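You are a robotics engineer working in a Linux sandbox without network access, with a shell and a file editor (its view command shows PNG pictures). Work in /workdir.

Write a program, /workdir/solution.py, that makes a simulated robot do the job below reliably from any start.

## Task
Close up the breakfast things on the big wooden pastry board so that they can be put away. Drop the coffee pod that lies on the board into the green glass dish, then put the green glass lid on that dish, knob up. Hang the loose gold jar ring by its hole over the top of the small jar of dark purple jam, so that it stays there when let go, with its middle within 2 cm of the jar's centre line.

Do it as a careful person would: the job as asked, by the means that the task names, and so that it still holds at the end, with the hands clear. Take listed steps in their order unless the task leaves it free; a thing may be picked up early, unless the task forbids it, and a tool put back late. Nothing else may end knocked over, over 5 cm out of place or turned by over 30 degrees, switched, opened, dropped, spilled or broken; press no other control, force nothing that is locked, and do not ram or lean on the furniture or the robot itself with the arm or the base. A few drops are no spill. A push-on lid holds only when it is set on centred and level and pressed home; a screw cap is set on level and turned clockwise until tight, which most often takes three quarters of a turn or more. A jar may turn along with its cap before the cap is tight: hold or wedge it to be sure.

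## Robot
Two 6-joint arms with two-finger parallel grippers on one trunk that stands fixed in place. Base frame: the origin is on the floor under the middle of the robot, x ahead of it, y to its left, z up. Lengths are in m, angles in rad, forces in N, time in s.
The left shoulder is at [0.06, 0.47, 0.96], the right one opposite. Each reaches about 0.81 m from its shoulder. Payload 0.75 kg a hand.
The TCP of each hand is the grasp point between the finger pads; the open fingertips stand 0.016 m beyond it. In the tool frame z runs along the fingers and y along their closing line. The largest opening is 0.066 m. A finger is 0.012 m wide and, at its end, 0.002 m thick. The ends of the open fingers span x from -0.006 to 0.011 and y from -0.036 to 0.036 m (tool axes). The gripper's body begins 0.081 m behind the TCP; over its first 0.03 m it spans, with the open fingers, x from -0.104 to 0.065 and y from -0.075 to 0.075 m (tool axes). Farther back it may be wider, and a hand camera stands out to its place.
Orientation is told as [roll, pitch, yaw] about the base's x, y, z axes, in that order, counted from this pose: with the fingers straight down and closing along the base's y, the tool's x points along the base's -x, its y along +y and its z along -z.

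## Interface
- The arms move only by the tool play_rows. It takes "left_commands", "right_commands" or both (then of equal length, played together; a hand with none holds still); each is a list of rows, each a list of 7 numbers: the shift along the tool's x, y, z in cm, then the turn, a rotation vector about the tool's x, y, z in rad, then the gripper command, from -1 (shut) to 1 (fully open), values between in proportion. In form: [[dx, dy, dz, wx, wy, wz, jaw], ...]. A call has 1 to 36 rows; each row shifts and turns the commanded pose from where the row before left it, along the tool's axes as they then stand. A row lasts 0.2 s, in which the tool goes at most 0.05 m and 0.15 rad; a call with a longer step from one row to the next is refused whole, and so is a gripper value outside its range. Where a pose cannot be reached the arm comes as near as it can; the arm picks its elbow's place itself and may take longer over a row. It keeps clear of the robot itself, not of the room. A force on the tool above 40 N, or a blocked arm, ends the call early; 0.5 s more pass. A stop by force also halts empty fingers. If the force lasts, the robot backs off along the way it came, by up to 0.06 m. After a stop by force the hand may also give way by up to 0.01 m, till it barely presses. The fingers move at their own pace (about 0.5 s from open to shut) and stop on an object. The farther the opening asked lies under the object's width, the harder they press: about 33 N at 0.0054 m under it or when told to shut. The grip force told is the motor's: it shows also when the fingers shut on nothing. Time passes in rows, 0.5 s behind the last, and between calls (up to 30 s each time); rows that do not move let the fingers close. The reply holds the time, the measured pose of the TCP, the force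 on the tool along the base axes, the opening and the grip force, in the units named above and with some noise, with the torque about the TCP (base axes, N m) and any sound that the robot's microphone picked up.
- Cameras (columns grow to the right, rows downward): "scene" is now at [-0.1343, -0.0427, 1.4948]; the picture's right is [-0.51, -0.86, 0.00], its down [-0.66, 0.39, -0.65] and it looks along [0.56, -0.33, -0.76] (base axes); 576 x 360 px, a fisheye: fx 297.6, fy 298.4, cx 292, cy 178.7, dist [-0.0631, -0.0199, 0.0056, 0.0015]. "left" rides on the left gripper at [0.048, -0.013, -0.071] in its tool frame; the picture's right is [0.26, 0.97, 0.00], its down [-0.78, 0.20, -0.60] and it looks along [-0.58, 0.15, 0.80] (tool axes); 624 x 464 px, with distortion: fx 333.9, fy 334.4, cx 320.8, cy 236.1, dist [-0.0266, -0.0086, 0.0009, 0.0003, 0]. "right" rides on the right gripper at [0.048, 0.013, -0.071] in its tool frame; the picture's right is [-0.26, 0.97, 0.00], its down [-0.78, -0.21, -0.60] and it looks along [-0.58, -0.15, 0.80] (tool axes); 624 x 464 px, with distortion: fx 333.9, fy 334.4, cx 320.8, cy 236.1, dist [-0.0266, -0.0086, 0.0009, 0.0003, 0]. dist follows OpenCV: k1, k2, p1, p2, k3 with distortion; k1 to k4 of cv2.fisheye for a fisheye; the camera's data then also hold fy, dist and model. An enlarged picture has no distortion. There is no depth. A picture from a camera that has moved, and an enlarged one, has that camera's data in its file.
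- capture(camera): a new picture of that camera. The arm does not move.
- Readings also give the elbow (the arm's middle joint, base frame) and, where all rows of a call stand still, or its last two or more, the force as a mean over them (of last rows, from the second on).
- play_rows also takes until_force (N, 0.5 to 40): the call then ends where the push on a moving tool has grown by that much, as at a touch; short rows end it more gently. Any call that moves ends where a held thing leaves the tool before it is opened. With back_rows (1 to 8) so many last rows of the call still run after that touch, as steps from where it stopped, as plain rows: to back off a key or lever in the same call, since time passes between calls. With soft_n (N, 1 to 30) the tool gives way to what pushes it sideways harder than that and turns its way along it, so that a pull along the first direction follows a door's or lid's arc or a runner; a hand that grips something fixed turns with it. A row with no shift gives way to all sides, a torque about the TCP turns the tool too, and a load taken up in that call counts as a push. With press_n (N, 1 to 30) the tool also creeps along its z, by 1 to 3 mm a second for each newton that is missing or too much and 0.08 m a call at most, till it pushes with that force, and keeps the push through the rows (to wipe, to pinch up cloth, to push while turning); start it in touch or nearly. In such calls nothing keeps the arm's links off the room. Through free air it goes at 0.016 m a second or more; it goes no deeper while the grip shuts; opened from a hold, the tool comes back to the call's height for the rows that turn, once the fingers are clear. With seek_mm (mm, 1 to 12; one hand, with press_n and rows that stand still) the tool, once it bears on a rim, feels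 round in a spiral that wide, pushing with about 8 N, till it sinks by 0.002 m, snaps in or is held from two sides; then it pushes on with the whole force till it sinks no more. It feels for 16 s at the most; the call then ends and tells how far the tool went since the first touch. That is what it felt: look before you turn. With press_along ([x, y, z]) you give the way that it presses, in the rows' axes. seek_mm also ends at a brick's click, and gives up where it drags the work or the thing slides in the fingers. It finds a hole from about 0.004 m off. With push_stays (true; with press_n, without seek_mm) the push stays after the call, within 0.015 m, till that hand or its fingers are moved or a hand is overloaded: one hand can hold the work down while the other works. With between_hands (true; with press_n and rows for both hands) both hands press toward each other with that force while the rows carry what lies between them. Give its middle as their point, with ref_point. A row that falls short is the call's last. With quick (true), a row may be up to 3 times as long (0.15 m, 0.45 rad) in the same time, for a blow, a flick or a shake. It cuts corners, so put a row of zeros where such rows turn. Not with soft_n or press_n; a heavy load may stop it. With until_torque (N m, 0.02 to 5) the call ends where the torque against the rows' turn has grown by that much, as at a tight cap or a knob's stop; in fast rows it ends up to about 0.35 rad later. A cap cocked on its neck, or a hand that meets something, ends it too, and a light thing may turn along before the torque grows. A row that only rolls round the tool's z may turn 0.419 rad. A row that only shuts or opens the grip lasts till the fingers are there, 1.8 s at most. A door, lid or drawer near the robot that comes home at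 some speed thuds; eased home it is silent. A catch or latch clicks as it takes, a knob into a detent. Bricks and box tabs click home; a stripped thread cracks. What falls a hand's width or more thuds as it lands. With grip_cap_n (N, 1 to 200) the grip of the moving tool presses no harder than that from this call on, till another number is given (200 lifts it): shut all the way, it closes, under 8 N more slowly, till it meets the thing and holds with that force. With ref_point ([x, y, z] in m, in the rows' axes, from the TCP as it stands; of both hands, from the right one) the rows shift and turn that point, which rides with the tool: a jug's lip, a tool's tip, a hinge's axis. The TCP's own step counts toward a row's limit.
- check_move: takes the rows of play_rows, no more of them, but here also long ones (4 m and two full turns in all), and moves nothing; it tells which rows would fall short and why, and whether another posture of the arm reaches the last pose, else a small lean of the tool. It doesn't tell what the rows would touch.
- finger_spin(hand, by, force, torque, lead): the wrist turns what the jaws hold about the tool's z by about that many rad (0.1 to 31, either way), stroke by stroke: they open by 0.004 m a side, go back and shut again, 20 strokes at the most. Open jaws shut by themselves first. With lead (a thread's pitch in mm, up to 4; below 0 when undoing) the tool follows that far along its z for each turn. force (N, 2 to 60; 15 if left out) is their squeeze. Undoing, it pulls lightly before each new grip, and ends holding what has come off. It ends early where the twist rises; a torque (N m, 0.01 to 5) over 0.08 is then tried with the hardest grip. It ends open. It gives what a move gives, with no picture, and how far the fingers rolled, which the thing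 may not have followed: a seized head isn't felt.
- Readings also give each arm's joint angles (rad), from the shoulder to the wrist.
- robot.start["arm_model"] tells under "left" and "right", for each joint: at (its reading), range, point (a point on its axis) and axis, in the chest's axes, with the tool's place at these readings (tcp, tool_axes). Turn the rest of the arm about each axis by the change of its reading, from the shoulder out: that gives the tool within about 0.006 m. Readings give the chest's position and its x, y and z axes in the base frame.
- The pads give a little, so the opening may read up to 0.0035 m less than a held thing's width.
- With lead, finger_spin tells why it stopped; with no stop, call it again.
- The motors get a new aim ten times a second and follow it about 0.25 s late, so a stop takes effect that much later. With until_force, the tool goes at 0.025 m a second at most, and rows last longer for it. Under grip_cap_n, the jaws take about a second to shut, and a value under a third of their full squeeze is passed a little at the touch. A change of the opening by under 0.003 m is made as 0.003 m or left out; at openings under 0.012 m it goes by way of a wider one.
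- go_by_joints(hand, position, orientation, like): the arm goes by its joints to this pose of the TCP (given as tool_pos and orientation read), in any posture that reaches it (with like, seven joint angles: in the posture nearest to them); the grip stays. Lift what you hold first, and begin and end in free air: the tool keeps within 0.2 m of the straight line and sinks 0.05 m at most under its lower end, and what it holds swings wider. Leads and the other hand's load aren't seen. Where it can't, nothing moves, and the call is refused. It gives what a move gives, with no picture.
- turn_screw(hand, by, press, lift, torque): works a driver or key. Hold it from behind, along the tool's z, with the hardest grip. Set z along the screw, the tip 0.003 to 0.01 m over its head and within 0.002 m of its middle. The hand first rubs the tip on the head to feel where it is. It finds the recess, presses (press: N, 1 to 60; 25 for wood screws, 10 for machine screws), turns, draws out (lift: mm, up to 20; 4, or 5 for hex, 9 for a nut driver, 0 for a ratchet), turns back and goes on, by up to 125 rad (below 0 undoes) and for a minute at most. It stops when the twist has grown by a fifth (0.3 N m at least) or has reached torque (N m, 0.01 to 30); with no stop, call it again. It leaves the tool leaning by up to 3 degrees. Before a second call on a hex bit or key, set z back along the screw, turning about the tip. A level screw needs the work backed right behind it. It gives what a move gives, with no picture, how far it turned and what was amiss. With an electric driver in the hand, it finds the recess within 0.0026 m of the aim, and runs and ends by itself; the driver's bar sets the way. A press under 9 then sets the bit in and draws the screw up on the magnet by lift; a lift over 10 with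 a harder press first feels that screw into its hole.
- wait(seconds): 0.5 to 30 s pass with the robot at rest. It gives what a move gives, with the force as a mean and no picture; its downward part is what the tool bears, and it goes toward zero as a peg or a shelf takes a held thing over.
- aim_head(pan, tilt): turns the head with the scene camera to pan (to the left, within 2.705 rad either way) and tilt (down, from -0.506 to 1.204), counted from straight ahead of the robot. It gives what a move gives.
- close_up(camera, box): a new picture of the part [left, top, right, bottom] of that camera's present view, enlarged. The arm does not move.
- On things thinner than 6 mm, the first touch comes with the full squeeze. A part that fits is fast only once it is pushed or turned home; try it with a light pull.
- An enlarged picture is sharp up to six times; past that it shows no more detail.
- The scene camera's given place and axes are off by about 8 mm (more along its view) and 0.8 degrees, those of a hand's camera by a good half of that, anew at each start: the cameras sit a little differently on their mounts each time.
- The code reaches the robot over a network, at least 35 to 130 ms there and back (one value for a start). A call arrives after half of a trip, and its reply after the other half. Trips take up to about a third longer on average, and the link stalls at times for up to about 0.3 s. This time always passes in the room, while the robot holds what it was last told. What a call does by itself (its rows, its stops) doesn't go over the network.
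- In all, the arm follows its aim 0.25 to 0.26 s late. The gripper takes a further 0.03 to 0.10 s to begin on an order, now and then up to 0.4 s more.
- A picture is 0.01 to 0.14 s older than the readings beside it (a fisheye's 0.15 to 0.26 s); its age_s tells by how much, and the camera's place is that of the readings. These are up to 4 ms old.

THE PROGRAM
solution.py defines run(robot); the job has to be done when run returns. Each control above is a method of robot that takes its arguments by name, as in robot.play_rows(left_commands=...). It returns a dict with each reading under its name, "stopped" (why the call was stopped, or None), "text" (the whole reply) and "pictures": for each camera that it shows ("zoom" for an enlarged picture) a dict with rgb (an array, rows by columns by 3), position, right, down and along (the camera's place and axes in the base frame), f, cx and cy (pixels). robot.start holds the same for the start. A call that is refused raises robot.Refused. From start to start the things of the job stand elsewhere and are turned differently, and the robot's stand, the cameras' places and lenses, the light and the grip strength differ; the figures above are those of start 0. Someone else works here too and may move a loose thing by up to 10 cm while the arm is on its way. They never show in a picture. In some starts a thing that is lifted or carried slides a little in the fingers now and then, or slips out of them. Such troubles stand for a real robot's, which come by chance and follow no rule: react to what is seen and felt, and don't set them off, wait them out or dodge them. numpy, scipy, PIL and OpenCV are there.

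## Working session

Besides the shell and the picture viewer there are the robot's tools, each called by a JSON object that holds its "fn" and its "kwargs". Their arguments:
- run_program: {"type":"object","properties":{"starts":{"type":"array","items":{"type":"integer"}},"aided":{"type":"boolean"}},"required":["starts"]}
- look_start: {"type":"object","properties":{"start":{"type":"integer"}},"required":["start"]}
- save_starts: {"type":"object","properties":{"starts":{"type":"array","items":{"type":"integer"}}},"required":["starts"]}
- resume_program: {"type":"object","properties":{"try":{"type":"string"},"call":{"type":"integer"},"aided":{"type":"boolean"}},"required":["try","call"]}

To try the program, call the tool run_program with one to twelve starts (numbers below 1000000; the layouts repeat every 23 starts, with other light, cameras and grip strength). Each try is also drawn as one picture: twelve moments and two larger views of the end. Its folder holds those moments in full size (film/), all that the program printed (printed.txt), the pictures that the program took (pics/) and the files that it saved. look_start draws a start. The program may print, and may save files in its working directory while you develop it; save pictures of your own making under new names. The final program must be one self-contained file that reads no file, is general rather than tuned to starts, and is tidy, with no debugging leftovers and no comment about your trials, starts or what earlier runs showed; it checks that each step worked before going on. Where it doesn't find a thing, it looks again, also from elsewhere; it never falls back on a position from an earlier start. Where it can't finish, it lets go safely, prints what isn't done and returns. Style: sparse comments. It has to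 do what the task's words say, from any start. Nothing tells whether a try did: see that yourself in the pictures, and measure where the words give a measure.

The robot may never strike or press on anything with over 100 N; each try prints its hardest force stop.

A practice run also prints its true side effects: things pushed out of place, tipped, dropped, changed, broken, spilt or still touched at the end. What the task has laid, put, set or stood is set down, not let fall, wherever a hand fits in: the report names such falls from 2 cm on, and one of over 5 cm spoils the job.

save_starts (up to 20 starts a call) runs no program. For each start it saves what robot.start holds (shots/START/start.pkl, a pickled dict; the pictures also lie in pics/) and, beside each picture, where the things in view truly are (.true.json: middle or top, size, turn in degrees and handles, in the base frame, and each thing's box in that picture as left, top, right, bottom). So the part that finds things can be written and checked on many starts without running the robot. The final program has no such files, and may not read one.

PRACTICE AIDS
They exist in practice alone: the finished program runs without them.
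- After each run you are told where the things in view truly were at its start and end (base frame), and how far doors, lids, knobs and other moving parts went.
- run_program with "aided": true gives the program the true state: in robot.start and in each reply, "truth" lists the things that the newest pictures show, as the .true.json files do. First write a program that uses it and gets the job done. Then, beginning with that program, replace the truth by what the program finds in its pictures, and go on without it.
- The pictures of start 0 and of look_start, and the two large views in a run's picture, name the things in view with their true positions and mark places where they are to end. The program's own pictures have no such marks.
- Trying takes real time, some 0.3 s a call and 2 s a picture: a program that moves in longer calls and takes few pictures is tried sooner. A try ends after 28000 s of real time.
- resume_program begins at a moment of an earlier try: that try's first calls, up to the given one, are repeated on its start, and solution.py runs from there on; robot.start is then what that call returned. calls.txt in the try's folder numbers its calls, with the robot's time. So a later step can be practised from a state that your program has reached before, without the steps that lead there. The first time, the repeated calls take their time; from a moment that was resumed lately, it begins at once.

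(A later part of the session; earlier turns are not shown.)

View /workdir/runs/064_start40/film.png

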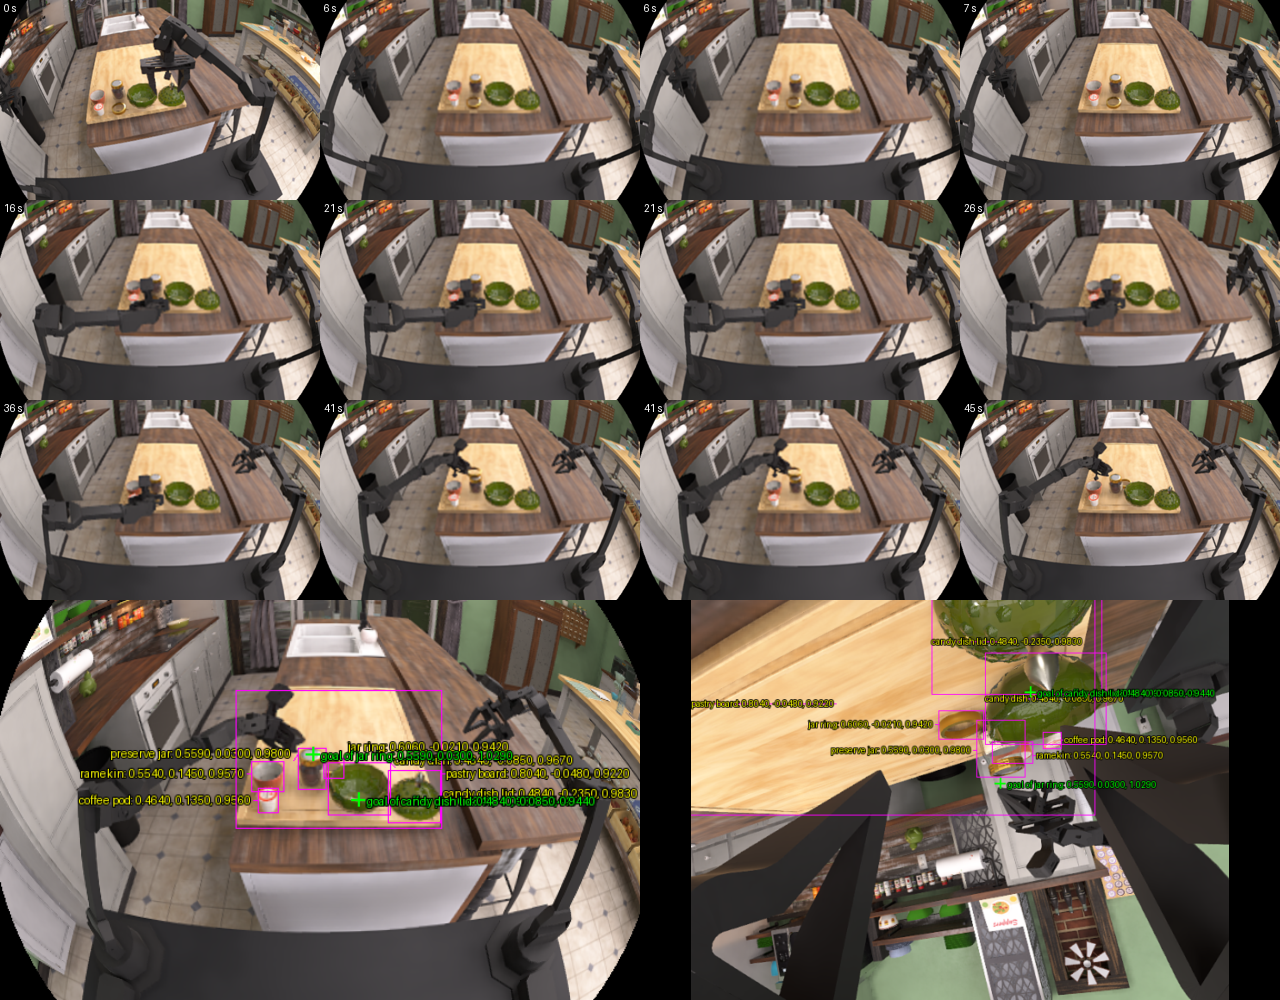

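```bash
cd /workdir; cat mk.sh; wc -l src/*; cat src/10_head.py src/20_vision.py
```

```text
#!/bin/sh
cd /workdir; if [ -n "$1" ]; then (cat src/*.py dev/dbg.py; for f in "$@"; do cat dev/$f.py; done) > solution.py; else cat src/*.py > solution.py; fi; python3 -c "import ast;ast.parse(open('solution.py').read())"
   32 src/10_head.py
  238 src/20_vision.py
  153 src/30_arm.py
  117 src/40_hand.py
  173 src/50_board.py
  141 src/55_plan.py
  290 src/60_job.py
 1144 total
from collections import namedtuple

import cv2
import numpy as np
from scipy.spatial.transform import Rotation

UP = np.array([0.0, 0.0, 1.0])


def unit(v):
    return v / np.linalg.norm(v, axis=-1, keepdims=True)


def turn(vector):
    return Rotation.from_rotvec(vector).as_matrix()


def rotvec(matrix):
    return Rotation.from_matrix(matrix).as_rotvec()


def across(axis):
    """Two unit vectors square to an axis."""
    first = unit(np.cross(axis, np.eye(3)[np.argmin(np.abs(axis))]))
    return np.array([first, np.cross(axis, first)])


def lattice(half_x, half_y, step):
    nx, ny = round(half_x / step), round(half_y / step)
    return step * np.array([(i, j) for i in range(-nx, nx + 1) for j in range(-ny, ny + 1)], float)


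# Contrast of a part against its surround, as weights on (green - red, blue - green, brightness).
GOLD, GREEN, WHITE = np.array([-1.5, -3, 0]), np.array([1.5, -0.3, -1.3]), np.array([3, 3, 0])
RED, DARK, SILVER, STEEL = np.array([[-3, 0.3, 0], [0, 0, -1.5], [0, 3, 0], [1, 2.5, -0.6]])

Part = namedtuple('Part', 'profile contrast samples behind through side', defaults=((), (), 0))

# Profiles are (radius, height above the foot) in mm. Parts with a side show only from above (1) or below (-1).
SHAPES = {
    'dish': {
        'bowl': Part([(41.8, 0), (58.6, 13.9), (68.4, 29.7), (74.3, 45.9), (72.3, 65.7)], GREEN, 80)},
    'lid': {
        'dome': Part([(70.5, 0), (67.1, 15.5), (54.4, 31.9), (34.6, 45.3), (12, 52)], GREEN, 64, ['knob', 'stem']),
        'stem': Part([(7, 50), (13.2, 71.7)], STEEL, 0),
        'knob': Part([(13.2, 71.7), (10.8, 82.2), (0.2, 98)], STEEL, 48)},
    'pod': {
        'flange': Part([(23, 39), (25.2, 43.5)], WHITE, 24, side=-1),
        'label': Part([(18.4, 44.3)], -RED, 24, side=1),
        'print': Part([(24.1, 43.7)], RED, 24, side=1),
        'body': Part([(17.2, 0), (18.4, 2), (21.8, 40)], WHITE, 48, behind=['flange'])},
    'ring': {
        'wall': Part([(35.6, 0), (35.6, 14), (29, 16)], GOLD, 56),
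        'top': Part([(28.9, 16)], -GOLD, 40, through=['bottom']),
        'bottom': Part([(33.8, 1.6)], -GOLD, 40, through=['top'])},
    'jar': {
        'band': Part([(30.5, 76.3), (30.6, 89.3), (29.6, 92)], GOLD, 56),
        'disc': Part([(24.8, 90.9)], SILVER, 32),
        'jam': Part([(29, 1.4), (31.1, 52.3)], DARK, 32, behind=['band'])},
    'ramekin': {
        'wall': Part([(36.6, 0), (42.5, 45.2)], RED, 48),
        'inside': Part([(40.1, 44.6)], -RED, 40)},
}
RADIUS = {'pod': 0.025, 'ring': 0.036, 'jar': 0.035, 'dish': 0.074, 'lid': 0.071, 'ramekin': 0.043}
HEIGHT = {'pod': 0.044, 'ring': 0.016, 'jar': 0.092, 'dish': 0.066, 'lid': 0.098, 'ramekin': 0.046}
CIRCLE = np.array([[np.cos(a), np.sin(a)] for a in np.arange(40) * np.pi / 20])

Edges = namedtuple('Edges', 'points normals contrast')
Thing = namedtuple('Thing', 'kind foot axis score', defaults=(UP, 0.0))


def middle(thing):
    return thing.foot + thing.axis * HEIGHT[thing.kind] / 2


def top(thing):
    return thing.foot + thing.axis * HEIGHT[thing.kind]


def shifted(thing, shift):
    return thing._replace(foot=thing.foot + shift)


def centred(kind, centre, axis):
    return Thing(kind, centre - axis * HEIGHT[kind] / 2, axis)


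def solid(thing, name):
    profile = np.array(SHAPES[thing.kind][name].profile) / 1000
    rim = CIRCLE @ across(thing.axis)
    return (thing.foot + profile[:, :1, None] * rim + profile[:, 1:, None] * thing.axis).reshape(-1, 3)


def solids(thing):
    return [solid(thing, name) for name in SHAPES[thing.kind]]


class Sight:
    """Outlines of convex clouds of points, as seen from an eye that looks at a spot."""

    def __init__(self, eye, spot):
        self.eye, self.along = eye, unit(spot - eye)
        self.plane = across(self.along)

    def flat(self, points):
        return (points - self.eye) @ self.plane.T / np.maximum((points - self.eye) @ self.along, 0.005)[:, None]

    def border(self, cloud):
        order = cv2.convexHull(np.float32(1000 * self.flat(cloud)), returnPoints=False)[:, 0]
        return cloud[np.append(order, order[0])]

    def within(self, points, border):
        corners = self.flat(border)
        edge, offset = np.diff(corners, axis=0), self.flat(points)[:, None] - corners[:-1]
        return np.all(edge[:, 0] * offset[..., 1] >= edge[:, 1] * offset[..., 0], axis=1)

    def edges(self, border, count, contrast):
        arc = np.append(0, np.cumsum(np.linalg.norm(np.diff(self.flat(border), axis=0), axis=1)))
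        at = np.linspace(0, arc[-1], 2 * count + 1)[1::2]
        points = np.stack([np.interp(at, arc, border[:, i]) for i in range(3)], 1)
        normals = unit(np.cross(np.diff(border, axis=0)[np.searchsorted(arc, at) - 1], points - self.eye))
        return np.hstack([points, normals, np.tile(contrast, (count, 1))])


def outline(thing, eye, covers=()):
    """The edges that a thing shows to an eye; covers are convex clouds of points in front of it."""
    sight = Sight(eye, middle(thing))
    borders = {name: sight.border(solid(thing, name)) for name in SHAPES[thing.kind]}
    covers = [sight.border(cover) for cover in covers]
    elevation = unit(eye - top(thing)) @ thing.axis
    rows = []
    for name, part in SHAPES[thing.kind].items():
        turned_away = part.side and part.side * elevation < 0.15
        edges = sight.edges(borders[name], 0 if turned_away else part.samples, part.contrast)
        for other in [borders[n] for n in part.behind] + covers:
            edges = edges[~sight.within(edges[:, :3], other)]
        for other in part.through:
            edges = edges[sight.within(edges[:, :3], borders[other])]
        rows.append(edges)
    return Edges(*np.split(np.vstack(rows), 3, axis=1))


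def support(votes):
    """The mean vote of some edges, marked down where they are few."""
    return votes.sum(-1) / max(votes.shape[-1], 30)


class View:
    def __init__(self, picture):
        self.rgb = picture['rgb']
        self.eye = np.array(picture['position'], float)
        self.axes = Rotation.from_matrix([picture[k] for k in ('right', 'down', 'along')]).as_matrix()
        self.focal = np.array([picture['f'], picture.get('fy', picture['f'])])
        self.centre = np.array([picture['cx'], picture['cy']])
        self.dist = picture.get('dist')
        self.fisheye = picture.get('model') == 'fisheye'
        self.layers = {}

    def project(self, points):
        local = (points - self.eye) @ self.axes.T
        xy = local[..., :2] / np.maximum(local[..., 2:], 1e-3)
        r2 = xy[..., :1] ** 2 + xy[..., 1:] ** 2 + 1e-12
        if self.fisheye:
            angle = np.arctan(np.sqrt(r2))
            xy = xy * angle * np.polyval([*self.dist[::-1], 1], angle ** 2) / np.sqrt(r2)
        elif self.dist is not None:
            k1, k2, p1, p2, k3 = self.dist
            skew = np.array([p2, p1])
            xy = xy * (np.polyval([k3, k2, k1, 1], np.minimum(r2, 3)) + 2 * (xy @ skew)[..., None]) + r2 * skew
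        return xy * self.focal + self.centre

    def shows(self, points, margin=3):
        pixels = self.project(points)
        return np.all((pixels > margin) & (pixels < np.array(self.rgb.shape[1::-1]) - margin), axis=-1)

    def box(self, spot, radius):
        """The square part of the picture around a spot."""
        size = np.array(self.rgb.shape[1::-1])
        side = int(np.clip(2 * radius * self.focal[0] / np.linalg.norm(spot - self.eye), 96, size.min()))
        corner = np.clip(self.project(spot) - side / 2, 0, size - side).astype(int).tolist()
        return corner + [c + side for c in corner]

    def sample(self, points, blur):
        """Colour at a grid of 3D points, smoothed by about blur metres; NaN outside the picture."""
        distance = np.linalg.norm(points[len(points) // 2].mean(0) - self.eye)
        level = int(np.clip(np.round(2 * np.log2(blur * self.focal[0] / distance)), 0, 7))
        if level not in self.layers:
            r, g, b = cv2.split(np.log(cv2.GaussianBlur(np.float32(self.rgb), (0, 0), 0.7) + 10))
            self.layers[level] = cv2.GaussianBlur(cv2.merge([g - r, b - g, g]), (0, 0), 0.7 * 2 ** (level / 2))
        pixels = np.float32(self.project(points))
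        return cv2.remap(self.layers[level], pixels, None, cv2.INTER_LINEAR, borderValue=(np.nan,) * 3)

    def contrasts(self, edges, shifts, gap):
        """For each shift of the edges, the colour inside each of them less that outside."""
        inner, outer = (self.sample(edges.points + side * gap * edges.normals + shifts[:, None], 0.7 * gap)
                        for side in (-1, 1))
        return np.nan_to_num(inner - outer)

    def agreement(self, edges, shifts, gap):
        if not len(edges.points):
            return np.zeros(len(shifts))
        return support(np.tanh(np.einsum('sec,ec->se', self.contrasts(edges, shifts, gap), edges.contrast)))

    def offsets(self, edges, reach):
        """How far out along its normal each edge lies in the picture, and how clear it is."""
        steps = np.linspace(-1.25, 1.25, 31) * reach
        colours = self.sample(edges.points[:, None] + steps[:, None] * edges.normals[:, None], reach / 8)
        line = np.einsum('esc,ec->es', colours, edges.contrast)
        drop = np.maximum(np.nan_to_num(line[:, :-6] - line[:, 6:]), 0)
        steps = steps[3:-3]
        best = np.argmax(drop * np.exp(-(steps / reach) ** 2), axis=1)
        peak = drop ** 3 * (np.abs(np.arange(len(steps)) - best[:, None]) <= 4) + 1e-9
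        return peak @ steps / peak.sum(1), np.tanh(2 * drop[np.arange(len(best)), best])

    def adjust(self, edges, pivot, reach, give, so_far):
        """The small shift and turn that lay the edges on those in the picture, and the share that then fit."""
        offset, clear = self.offsets(edges, reach)
        jacobian = np.hstack([edges.normals, np.cross(edges.points - pivot, edges.normals)])
        prior = np.diag((0.001 / np.array([*give, give[3], give[3]])) ** 2)
        step = np.zeros(6)
        for scale in (1.0, 0.5, 0.3, 0.3):
            weighted = jacobian.T * clear / (1 + ((offset - jacobian @ step) / (scale * reach)) ** 2) ** 2
            step = np.linalg.solve(weighted @ jacobian + prior, weighted @ offset - prior @ so_far)
        return step, support(clear / (1 + ((offset - jacobian @ step) / (0.6 * reach)) ** 2))

    def refine(self, thing, give, covers=(), reaches=(6, 4, 3, 2, 2)):
        """Fits a thing's outline; give tells how far off (x, y, z, lean) the guess may be."""
        total = np.zeros(6)
        for reach in reaches:
            edges = outline(thing, self.eye, covers)
            shown = self.shows(edges.points)
            if shown.sum() < 12:
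                return thing._replace(score=0.0)
            pivot, reach = middle(thing), max(reach, 4 * (thing.kind == 'dish'))
            step, score = self.adjust(Edges(*(e[shown] for e in edges)), pivot, reach / 1000, give, total)
            total += step
            lean = turn(step[3:])
            thing = Thing(thing.kind, pivot + step[:3] + lean @ (thing.foot - pivot), lean @ thing.axis, score)
        return thing

    def best_shifts(self, guesses, shifts, gap, covers, count):
        """The best few distinct ones of all guesses under all shifts."""
        scores = np.array([self.agreement(outline(g, self.eye, covers), shifts, gap) for g in guesses])
        feet = np.array([g.foot for g in guesses])[:, None] + shifts
        rays = unit(feet - self.eye) * np.linalg.norm(feet.mean((0, 1)) - self.eye)
        best = []
        for _ in range(count):
            i = np.unravel_index(np.argmax(scores), scores.shape)
            best.append(guesses[i[0]]._replace(foot=feet[i], score=scores[i]))
            scores[np.linalg.norm(rays - rays[i], axis=-1) < 0.6 * RADIUS[guesses[0].kind]] = -1
        return best

    def search_level(self, guess, spread, covers=(), count=3):
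        """Likely places of a thing at the height of the guess, up to spread (x, y) away from it."""
        cells = [shifted(guess, [x, y, 0]) for x, y in lattice(*spread, 0.08)]
        gap = 0.004 if RADIUS[guess.kind] < 0.06 else 0.006
        shifts = np.pad(lattice(0.04, 0.04, gap), ((0, 0), (0, 1)))
        return self.best_shifts(cells, shifts, gap, covers, count)

    def track(self, guess, spread, give, covers=()):
        """Finds a thing that is within spread of the guess in any direction."""
        sight = unit(middle(guess) - self.eye)
        distance = np.linalg.norm(middle(guess) - self.eye)
        depths = np.unique(lattice(spread, 0, 0.08 * distance)[:, 0])
        guesses = [shifted(guess, d * sight) for d in depths]
        found = self.best_shifts(guesses, lattice(spread, spread, 0.003) @ across(sight), 0.003, covers, 2)
        fits = [self.refine(f, give, covers) for f in [guess] + found]
        return max(fits, key=lambda f: f.score - 0.1 * np.linalg.norm(f.foot - guess.foot) / spread)
```

```bash
cd /workdir; cat src/30_arm.py src/40_hand.py
```

```text
JOINTS = [0, 1, 3, 4, 5, 6]
TOOL_DOWN = np.diag([-1.0, 1.0, -1.0])
OPEN = 0.066

Pose = namedtuple('Pose', 'pos rot')


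class Setback(Exception):
    """A step did not go as planned and has to be begun again."""


def facing(tilt, heading):
    """Tool axes with the fingers tilted forward from straight down, closing along a level line."""
    return Rotation.from_euler('xyz', [0, -tilt, heading]).as_matrix() @ TOOL_DOWN


def difference(start, end):
    return np.append(end.pos - start.pos, rotvec(end.rot @ start.rot.T))


def between(start, end, stride, swing=0.1):
    """Poses along the straight way from start (left out) to end."""
    gap = difference(start, end)
    count = int(max(np.linalg.norm(gap[:3]) / stride, np.linalg.norm(gap[3:]) / swing)) + 1
    return [Pose(start.pos + t * gap[:3], turn(t * gap[3:]) @ start.rot) for t in np.arange(1, count + 1) / count]


class Arm:
    """One arm. Its joints stick, so each is commanded ahead of its goal by a lead that is learnt while moving."""

    def __init__(self, robot, side):
        self.robot, self.side = robot, side
        self.model = {k: np.array(v) for k, v in robot.start['arm_model'][side].items()}
        self.chest = np.array(robot.start['chest position'])
        self.shoulder = self.chest + self.model['point'][1]
        self.learnt = np.zeros((2, 6))
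        self.model_error = np.zeros(6)
        self.lean = np.eye(3)
        self.opening = OPEN
        self.read(robot.start)
        self.aim = self.reading

    @property
    def pose(self):
        """The reading, turned by the lean that the hand's camera has shown it to have."""
        return Pose(self.reading.pos, self.lean @ self.reading.rot)

    def read(self, reply):
        rot = Rotation.from_euler('xyz', reply[self.side + '_orientation']).as_matrix() @ TOOL_DOWN
        self.reading = Pose(np.array(reply[self.side + '_tool_pos']), rot)
        self.joints = np.array(reply[self.side + '_joint angles'])[JOINTS]
        self.model_error = self.model_error + difference(self.forward(self.joints)[0], self.reading)
        self.width = reply[self.side + '_gripper_width']
        if reply['stopped']:
            self.aim = self.reading
            raise Setback(f'the {self.side} arm was stopped: {reply["stopped"]}')

    def forward(self, joints):
        rot, pos, axes, pivots = np.eye(3), self.chest, [], []
        for j, angle in zip(JOINTS, joints):
            axis, point = self.model['axis'][j], self.model['point'][j]
            axes.append(rot @ axis)
            pivots.append(rot @ point + pos)
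            rot = rot @ turn(axis * (angle - self.model['at'][j]))
            pos = pivots[-1] - rot @ point
        shift, spin = self.model_error.reshape(2, 3)
        pose = Pose(rot @ self.model['tcp'] + pos + shift, turn(spin) @ rot @ self.model['tool_axes'].T)
        return pose, np.hstack([np.cross(axes, pose.pos - pivots), axes]).T

    def inverse(self, pose, joints, fine=False):
        """The joints for a pose. A fine move leaves the shoulder, which sticks most, and lets the tool's pitch give."""
        weights, free = np.array([[30, 30, 30, 1, 1, 1], [1, 0, 1, 1, 1, 1]]) if fine else np.ones((2, 6))
        for _ in range(30):
            reached, jacobian = self.forward(joints)
            jacobian, gap = jacobian * np.outer(weights, free), difference(reached, pose) * weights
            step = np.linalg.solve(jacobian.T @ jacobian + 1e-5 * np.eye(6), jacobian.T @ gap)
            joints = joints + step / max(1, np.abs(step).max() / 0.3)
            if np.abs(step).max() < 1e-4:
                break
        return joints

    def wrist(self, pose):
        return pose.pos - 0.2 * pose.rot[:, 2] - self.shoulder

    def leads(self, pose):
        """Lead of each joint when it turns up (first row) and down."""
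        shoulder = -0.04 - 0.122 * (np.hypot(*self.wrist(pose)[:2]) - 0.45)
        return self.learnt + [[0.004, 0, 0.003, 0.003, 0.008, 0.005],
                              [-0.003, min(shoulder, -0.01), -0.022, -0.007, -0.008, -0.005]]

    def play(self, poses, **options):
        rows, jaw = [], float(np.clip(2 * self.opening / OPEN - 1, -1, 1))
        for goal in poses:
            for pose in between(self.aim, goal, 0.045, 0.14):
                shift, spin = difference(self.aim, pose).reshape(2, 3) @ self.aim.rot
                rows.append([*(100 * shift).tolist(), *spin.tolist(), jaw])
                self.aim = pose
        for first in range(0, len(rows), 36):
            self.read(self.robot.play_rows(**{self.side + '_commands': rows[first:first + 36]}, **options))

    def present_lead(self):
        return self.inverse(self.aim, self.joints) - self.joints

    def trace(self, poses, stride, learn, fine):
        joints = anchor = self.joints
        lead, way, aims = self.present_lead(), np.zeros(6), []
        if fine:
            lead[1] = max(lead[1], [0.7, 0.3] @ self.leads(self.pose)[:, 1])
        for start, end in zip([self.pose] + poses, poses):
            for pose in between(start, end, stride):
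                joints = self.inverse(Pose(pose.pos, self.lean.T @ pose.rot), joints, fine)
                moving = np.abs(joints - anchor) > [0.0006, 0.0006, 0.001, 0.0015, 0.0015, 0.003]
                way, anchor = np.where(moving, np.sign(joints - anchor), way), np.where(moving, joints, anchor)
                lead = np.select([way > 0, way < 0], self.leads(pose), lead)
                aims.append(self.forward(joints + lead)[0])
        self.play(aims + aims[-1:])
        if learn:
            surplus = self.present_lead() - self.leads(self.pose)
            self.learnt = np.clip(self.learnt + 0.7 * surplus * [way > 0, way < 0], -0.04, 0.04)

    def glide(self, poses, stride=0.02, learn=True, fine=False):
        """Goes straight from pose to pose. Friction alone can stop an outstretched arm, so that is tried again."""
        for tries_left in (2, 1, 0):
            try:
                return self.trace(poses, stride, learn, fine)
            except Setback as stop:
                if not (tries_left and 'force' in str(stop) and np.linalg.norm(self.wrist(self.pose)) > 0.53):
                    raise
                poses = poses[np.argmin([np.linalg.norm(pose.pos - self.pose.pos) for pose in poses]):]

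    def settle(self, pose, tolerance=0.0012):
        for _ in range(5):
            self.glide([pose], 0.01)
            gap = difference(self.pose, pose)
            if np.linalg.norm(gap[:3]) < tolerance and np.linalg.norm(gap[3:]) < 0.03:
                break

    def relax(self):
        """Takes the push off every joint, so that the hand stays put when it lets go."""
        least, most = [[0.3, 0.7], [0.7, 0.3]] @ self.leads(self.pose)
        self.play([self.forward(self.joints + np.clip(self.present_lead(), least, most))[0]])

    def swing(self, pose):
        """Goes by the joints through free air; this also makes the commanded pose known again."""
        orientation = Rotation.from_matrix(pose.rot @ TOOL_DOWN).as_euler('xyz')
        self.aim = pose
        self.read(self.robot.go_by_joints(hand=self.side, position=pose.pos.tolist(), orientation=orientation.tolist()))

    def grip(self, opening, **options):
        self.opening = opening
        self.play([self.aim], **options)


# Cross-sections (z, x from, x to, thickness) of a finger and boxes (x, y, z ranges) of the gripper, in mm.
FINGER = [(16, -2, 8, 1.4), (-14, -7.4, 14.6, 13.3), (-50, -30, 30, 25), (-80, -30, 30, 25)]
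BODY = [(-22, 30, -75, 75, -105, -80), (-35, 35, -35, 35, -200, -105), (-125, -30, -22, 22, -140, -90)]
CAMERA = {'left': (40, 66, -28, -2, -100, -69), 'right': (40, 66, 2, 28, -100, -69)}
MOUNTS = np.array([(x, y, z) for x, y in lattice(0.012, 0.012, 0.0012) for z in np.arange(-7, 8) * 0.0018])
BLEND = np.array([[1, 0], [2 / 3, 1 / 3], [1 / 3, 2 / 3], [0, 1]])
FILLING = np.kron(np.kron(BLEND, BLEND), BLEND)


def placed(points, pose):
    return points @ pose.rot.T + pose.pos


def backed(pose, distance):
    return Pose(pose.pos - distance * pose.rot[:, 2], pose.rot)


def raised(pose, height):
    return Pose(pose.pos + height * UP, pose.rot)


def moved(pose, shift):
    return Pose(pose.pos + shift, pose.rot)


def in_tool(thing, pose):
    return thing._replace(foot=(thing.foot - pose.pos) @ pose.rot, axis=thing.axis @ pose.rot)


def finger_blocks(opening):
    return [np.array([(x, side * (500 * opening + y), z) for z, *xs, thick in ends for x in xs for y in (0, thick)]) / 1000
            for ends in zip(FINGER, FINGER[1:]) for side in (-1, 1)]


class Hand(Arm):
    """An arm with its gripper and camera. bias is its frame's shift from that of the scene camera."""

    def __init__(self, robot, side):
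        super().__init__(robot, side)
        self.home = Pose(np.array([0.3, self.shoulder[1], 1.16]), facing(0, 0))
        self.bias, self.doubt = np.zeros(3), np.eye(3) * 0.012 ** 2
        self.mount, self.mount_scores = np.zeros(3), []
        self.held = self.wide = None

    def blocks(self, opening):
        boxes = [np.array([(x, y, z) for x in b[:2] for y in b[2:4] for z in b[4:]]) / 1000
                 for b in BODY + [CAMERA[self.side]]]
        return finger_blocks(opening) + boxes

    def cloud(self, opening):
        return np.vstack([FILLING @ block for block in self.blocks(opening)])

    def scene_covers(self):
        return [placed(block, self.pose) - self.bias for block in self.blocks(self.width)]

    def finger_covers(self):
        return [placed(block, self.pose) for block in finger_blocks(self.width)[:4]]

    def tie(self, bias, sight, depth_error):
        """Takes in a measure of the bias that is sharp across a line of sight and less so along it."""
        noise = np.eye(3) * 0.001 ** 2 + np.outer(unit(sight), unit(sight)) * depth_error ** 2
        gain = self.doubt @ np.linalg.inv(self.doubt + noise)
        self.bias = self.bias + gain @ (bias - self.bias)
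        self.doubt = self.doubt - gain @ self.doubt + np.eye(3) * 0.001 ** 2

    def holds(self):
        return bool(self.held) and GRIPS[self.held.kind].widths[0] <= self.width <= GRIPS[self.held.kind].widths[1]

    def load(self):
        return self.held._replace(foot=placed(self.held.foot, self.pose), axis=self.pose.rot @ self.held.axis)

    def weigh_mounts(self, view):
        """Scores the camera's possible offsets on its mount by how well the fingertips' outline fits."""
        rows = []
        for block in finger_blocks(self.width)[:2]:
            sight = Sight(view.eye, placed(block.mean(0), self.reading))
            rows.append(sight.edges(sight.border(placed(block, self.reading)), 80, np.zeros(3)))
        rows = np.vstack(rows)
        tips = Edges(*np.split(rows[(rows[:, :3] - self.reading.pos) @ self.reading.rot[:, 2] > -0.012], 3, axis=1))
        contrasts = view.contrasts(tips, MOUNTS @ self.reading.rot.T, 0.0008)
        self.mount_scores.append(np.tanh(np.linalg.norm(contrasts * [4, 4, 2.5], axis=-1)).mean(1))
        weights = np.exp(80 * np.mean(self.mount_scores, axis=0) - 0.5 * np.sum((MOUNTS / 0.004) ** 2, axis=1))
        weights *= np.linalg.norm(MOUNTS - MOUNTS[np.argmax(weights)], axis=1) < 0.004
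        self.mount = weights @ MOUNTS / weights.sum()

    def look(self):
        self.wide = View(self.robot.capture(camera=self.side)['pictures'][self.side])
        if self.held is None and self.width > 0.05:
            self.weigh_mounts(self.wide)
        return self.corrected(self.wide)

    def corrected(self, view):
        view.eye = self.pose.pos + self.lean @ (view.eye - self.pose.pos) - self.pose.rot @ self.mount
        view.axes = view.axes @ self.lean.T
        return view

    def zoom(self, spot, radius):
        """An enlarged view of a spot in the last look, in the scene camera's frame."""
        box = self.wide.box(spot + self.bias, radius)
        view = self.corrected(View(self.robot.close_up(camera=self.side, box=box)['pictures']['zoom']))
        view.eye = view.eye - self.bias
        return view

    def straighten(self, upright):
        """Corrects the lean by a thing that is known to stand upright, and gives that thing's corrected place."""
        fix = turn(np.cross(upright.axis, UP))
        self.lean = fix @ self.lean
        centre = self.pose.pos + fix @ (middle(upright) - self.pose.pos)
        return upright._replace(foot=centre - UP * HEIGHT[upright.kind] / 2, axis=UP)

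    def level(self, seen):
        """Corrects the lean by the load as other cameras see it, and gives the tool axes that hold the load level."""
        self.lean = turn(np.cross(self.load().axis, seen.axis)) @ self.lean
        self.bias = middle(self.load()) - middle(seen)
        return turn(np.cross(seen.axis, UP)) @ self.pose.rot
```

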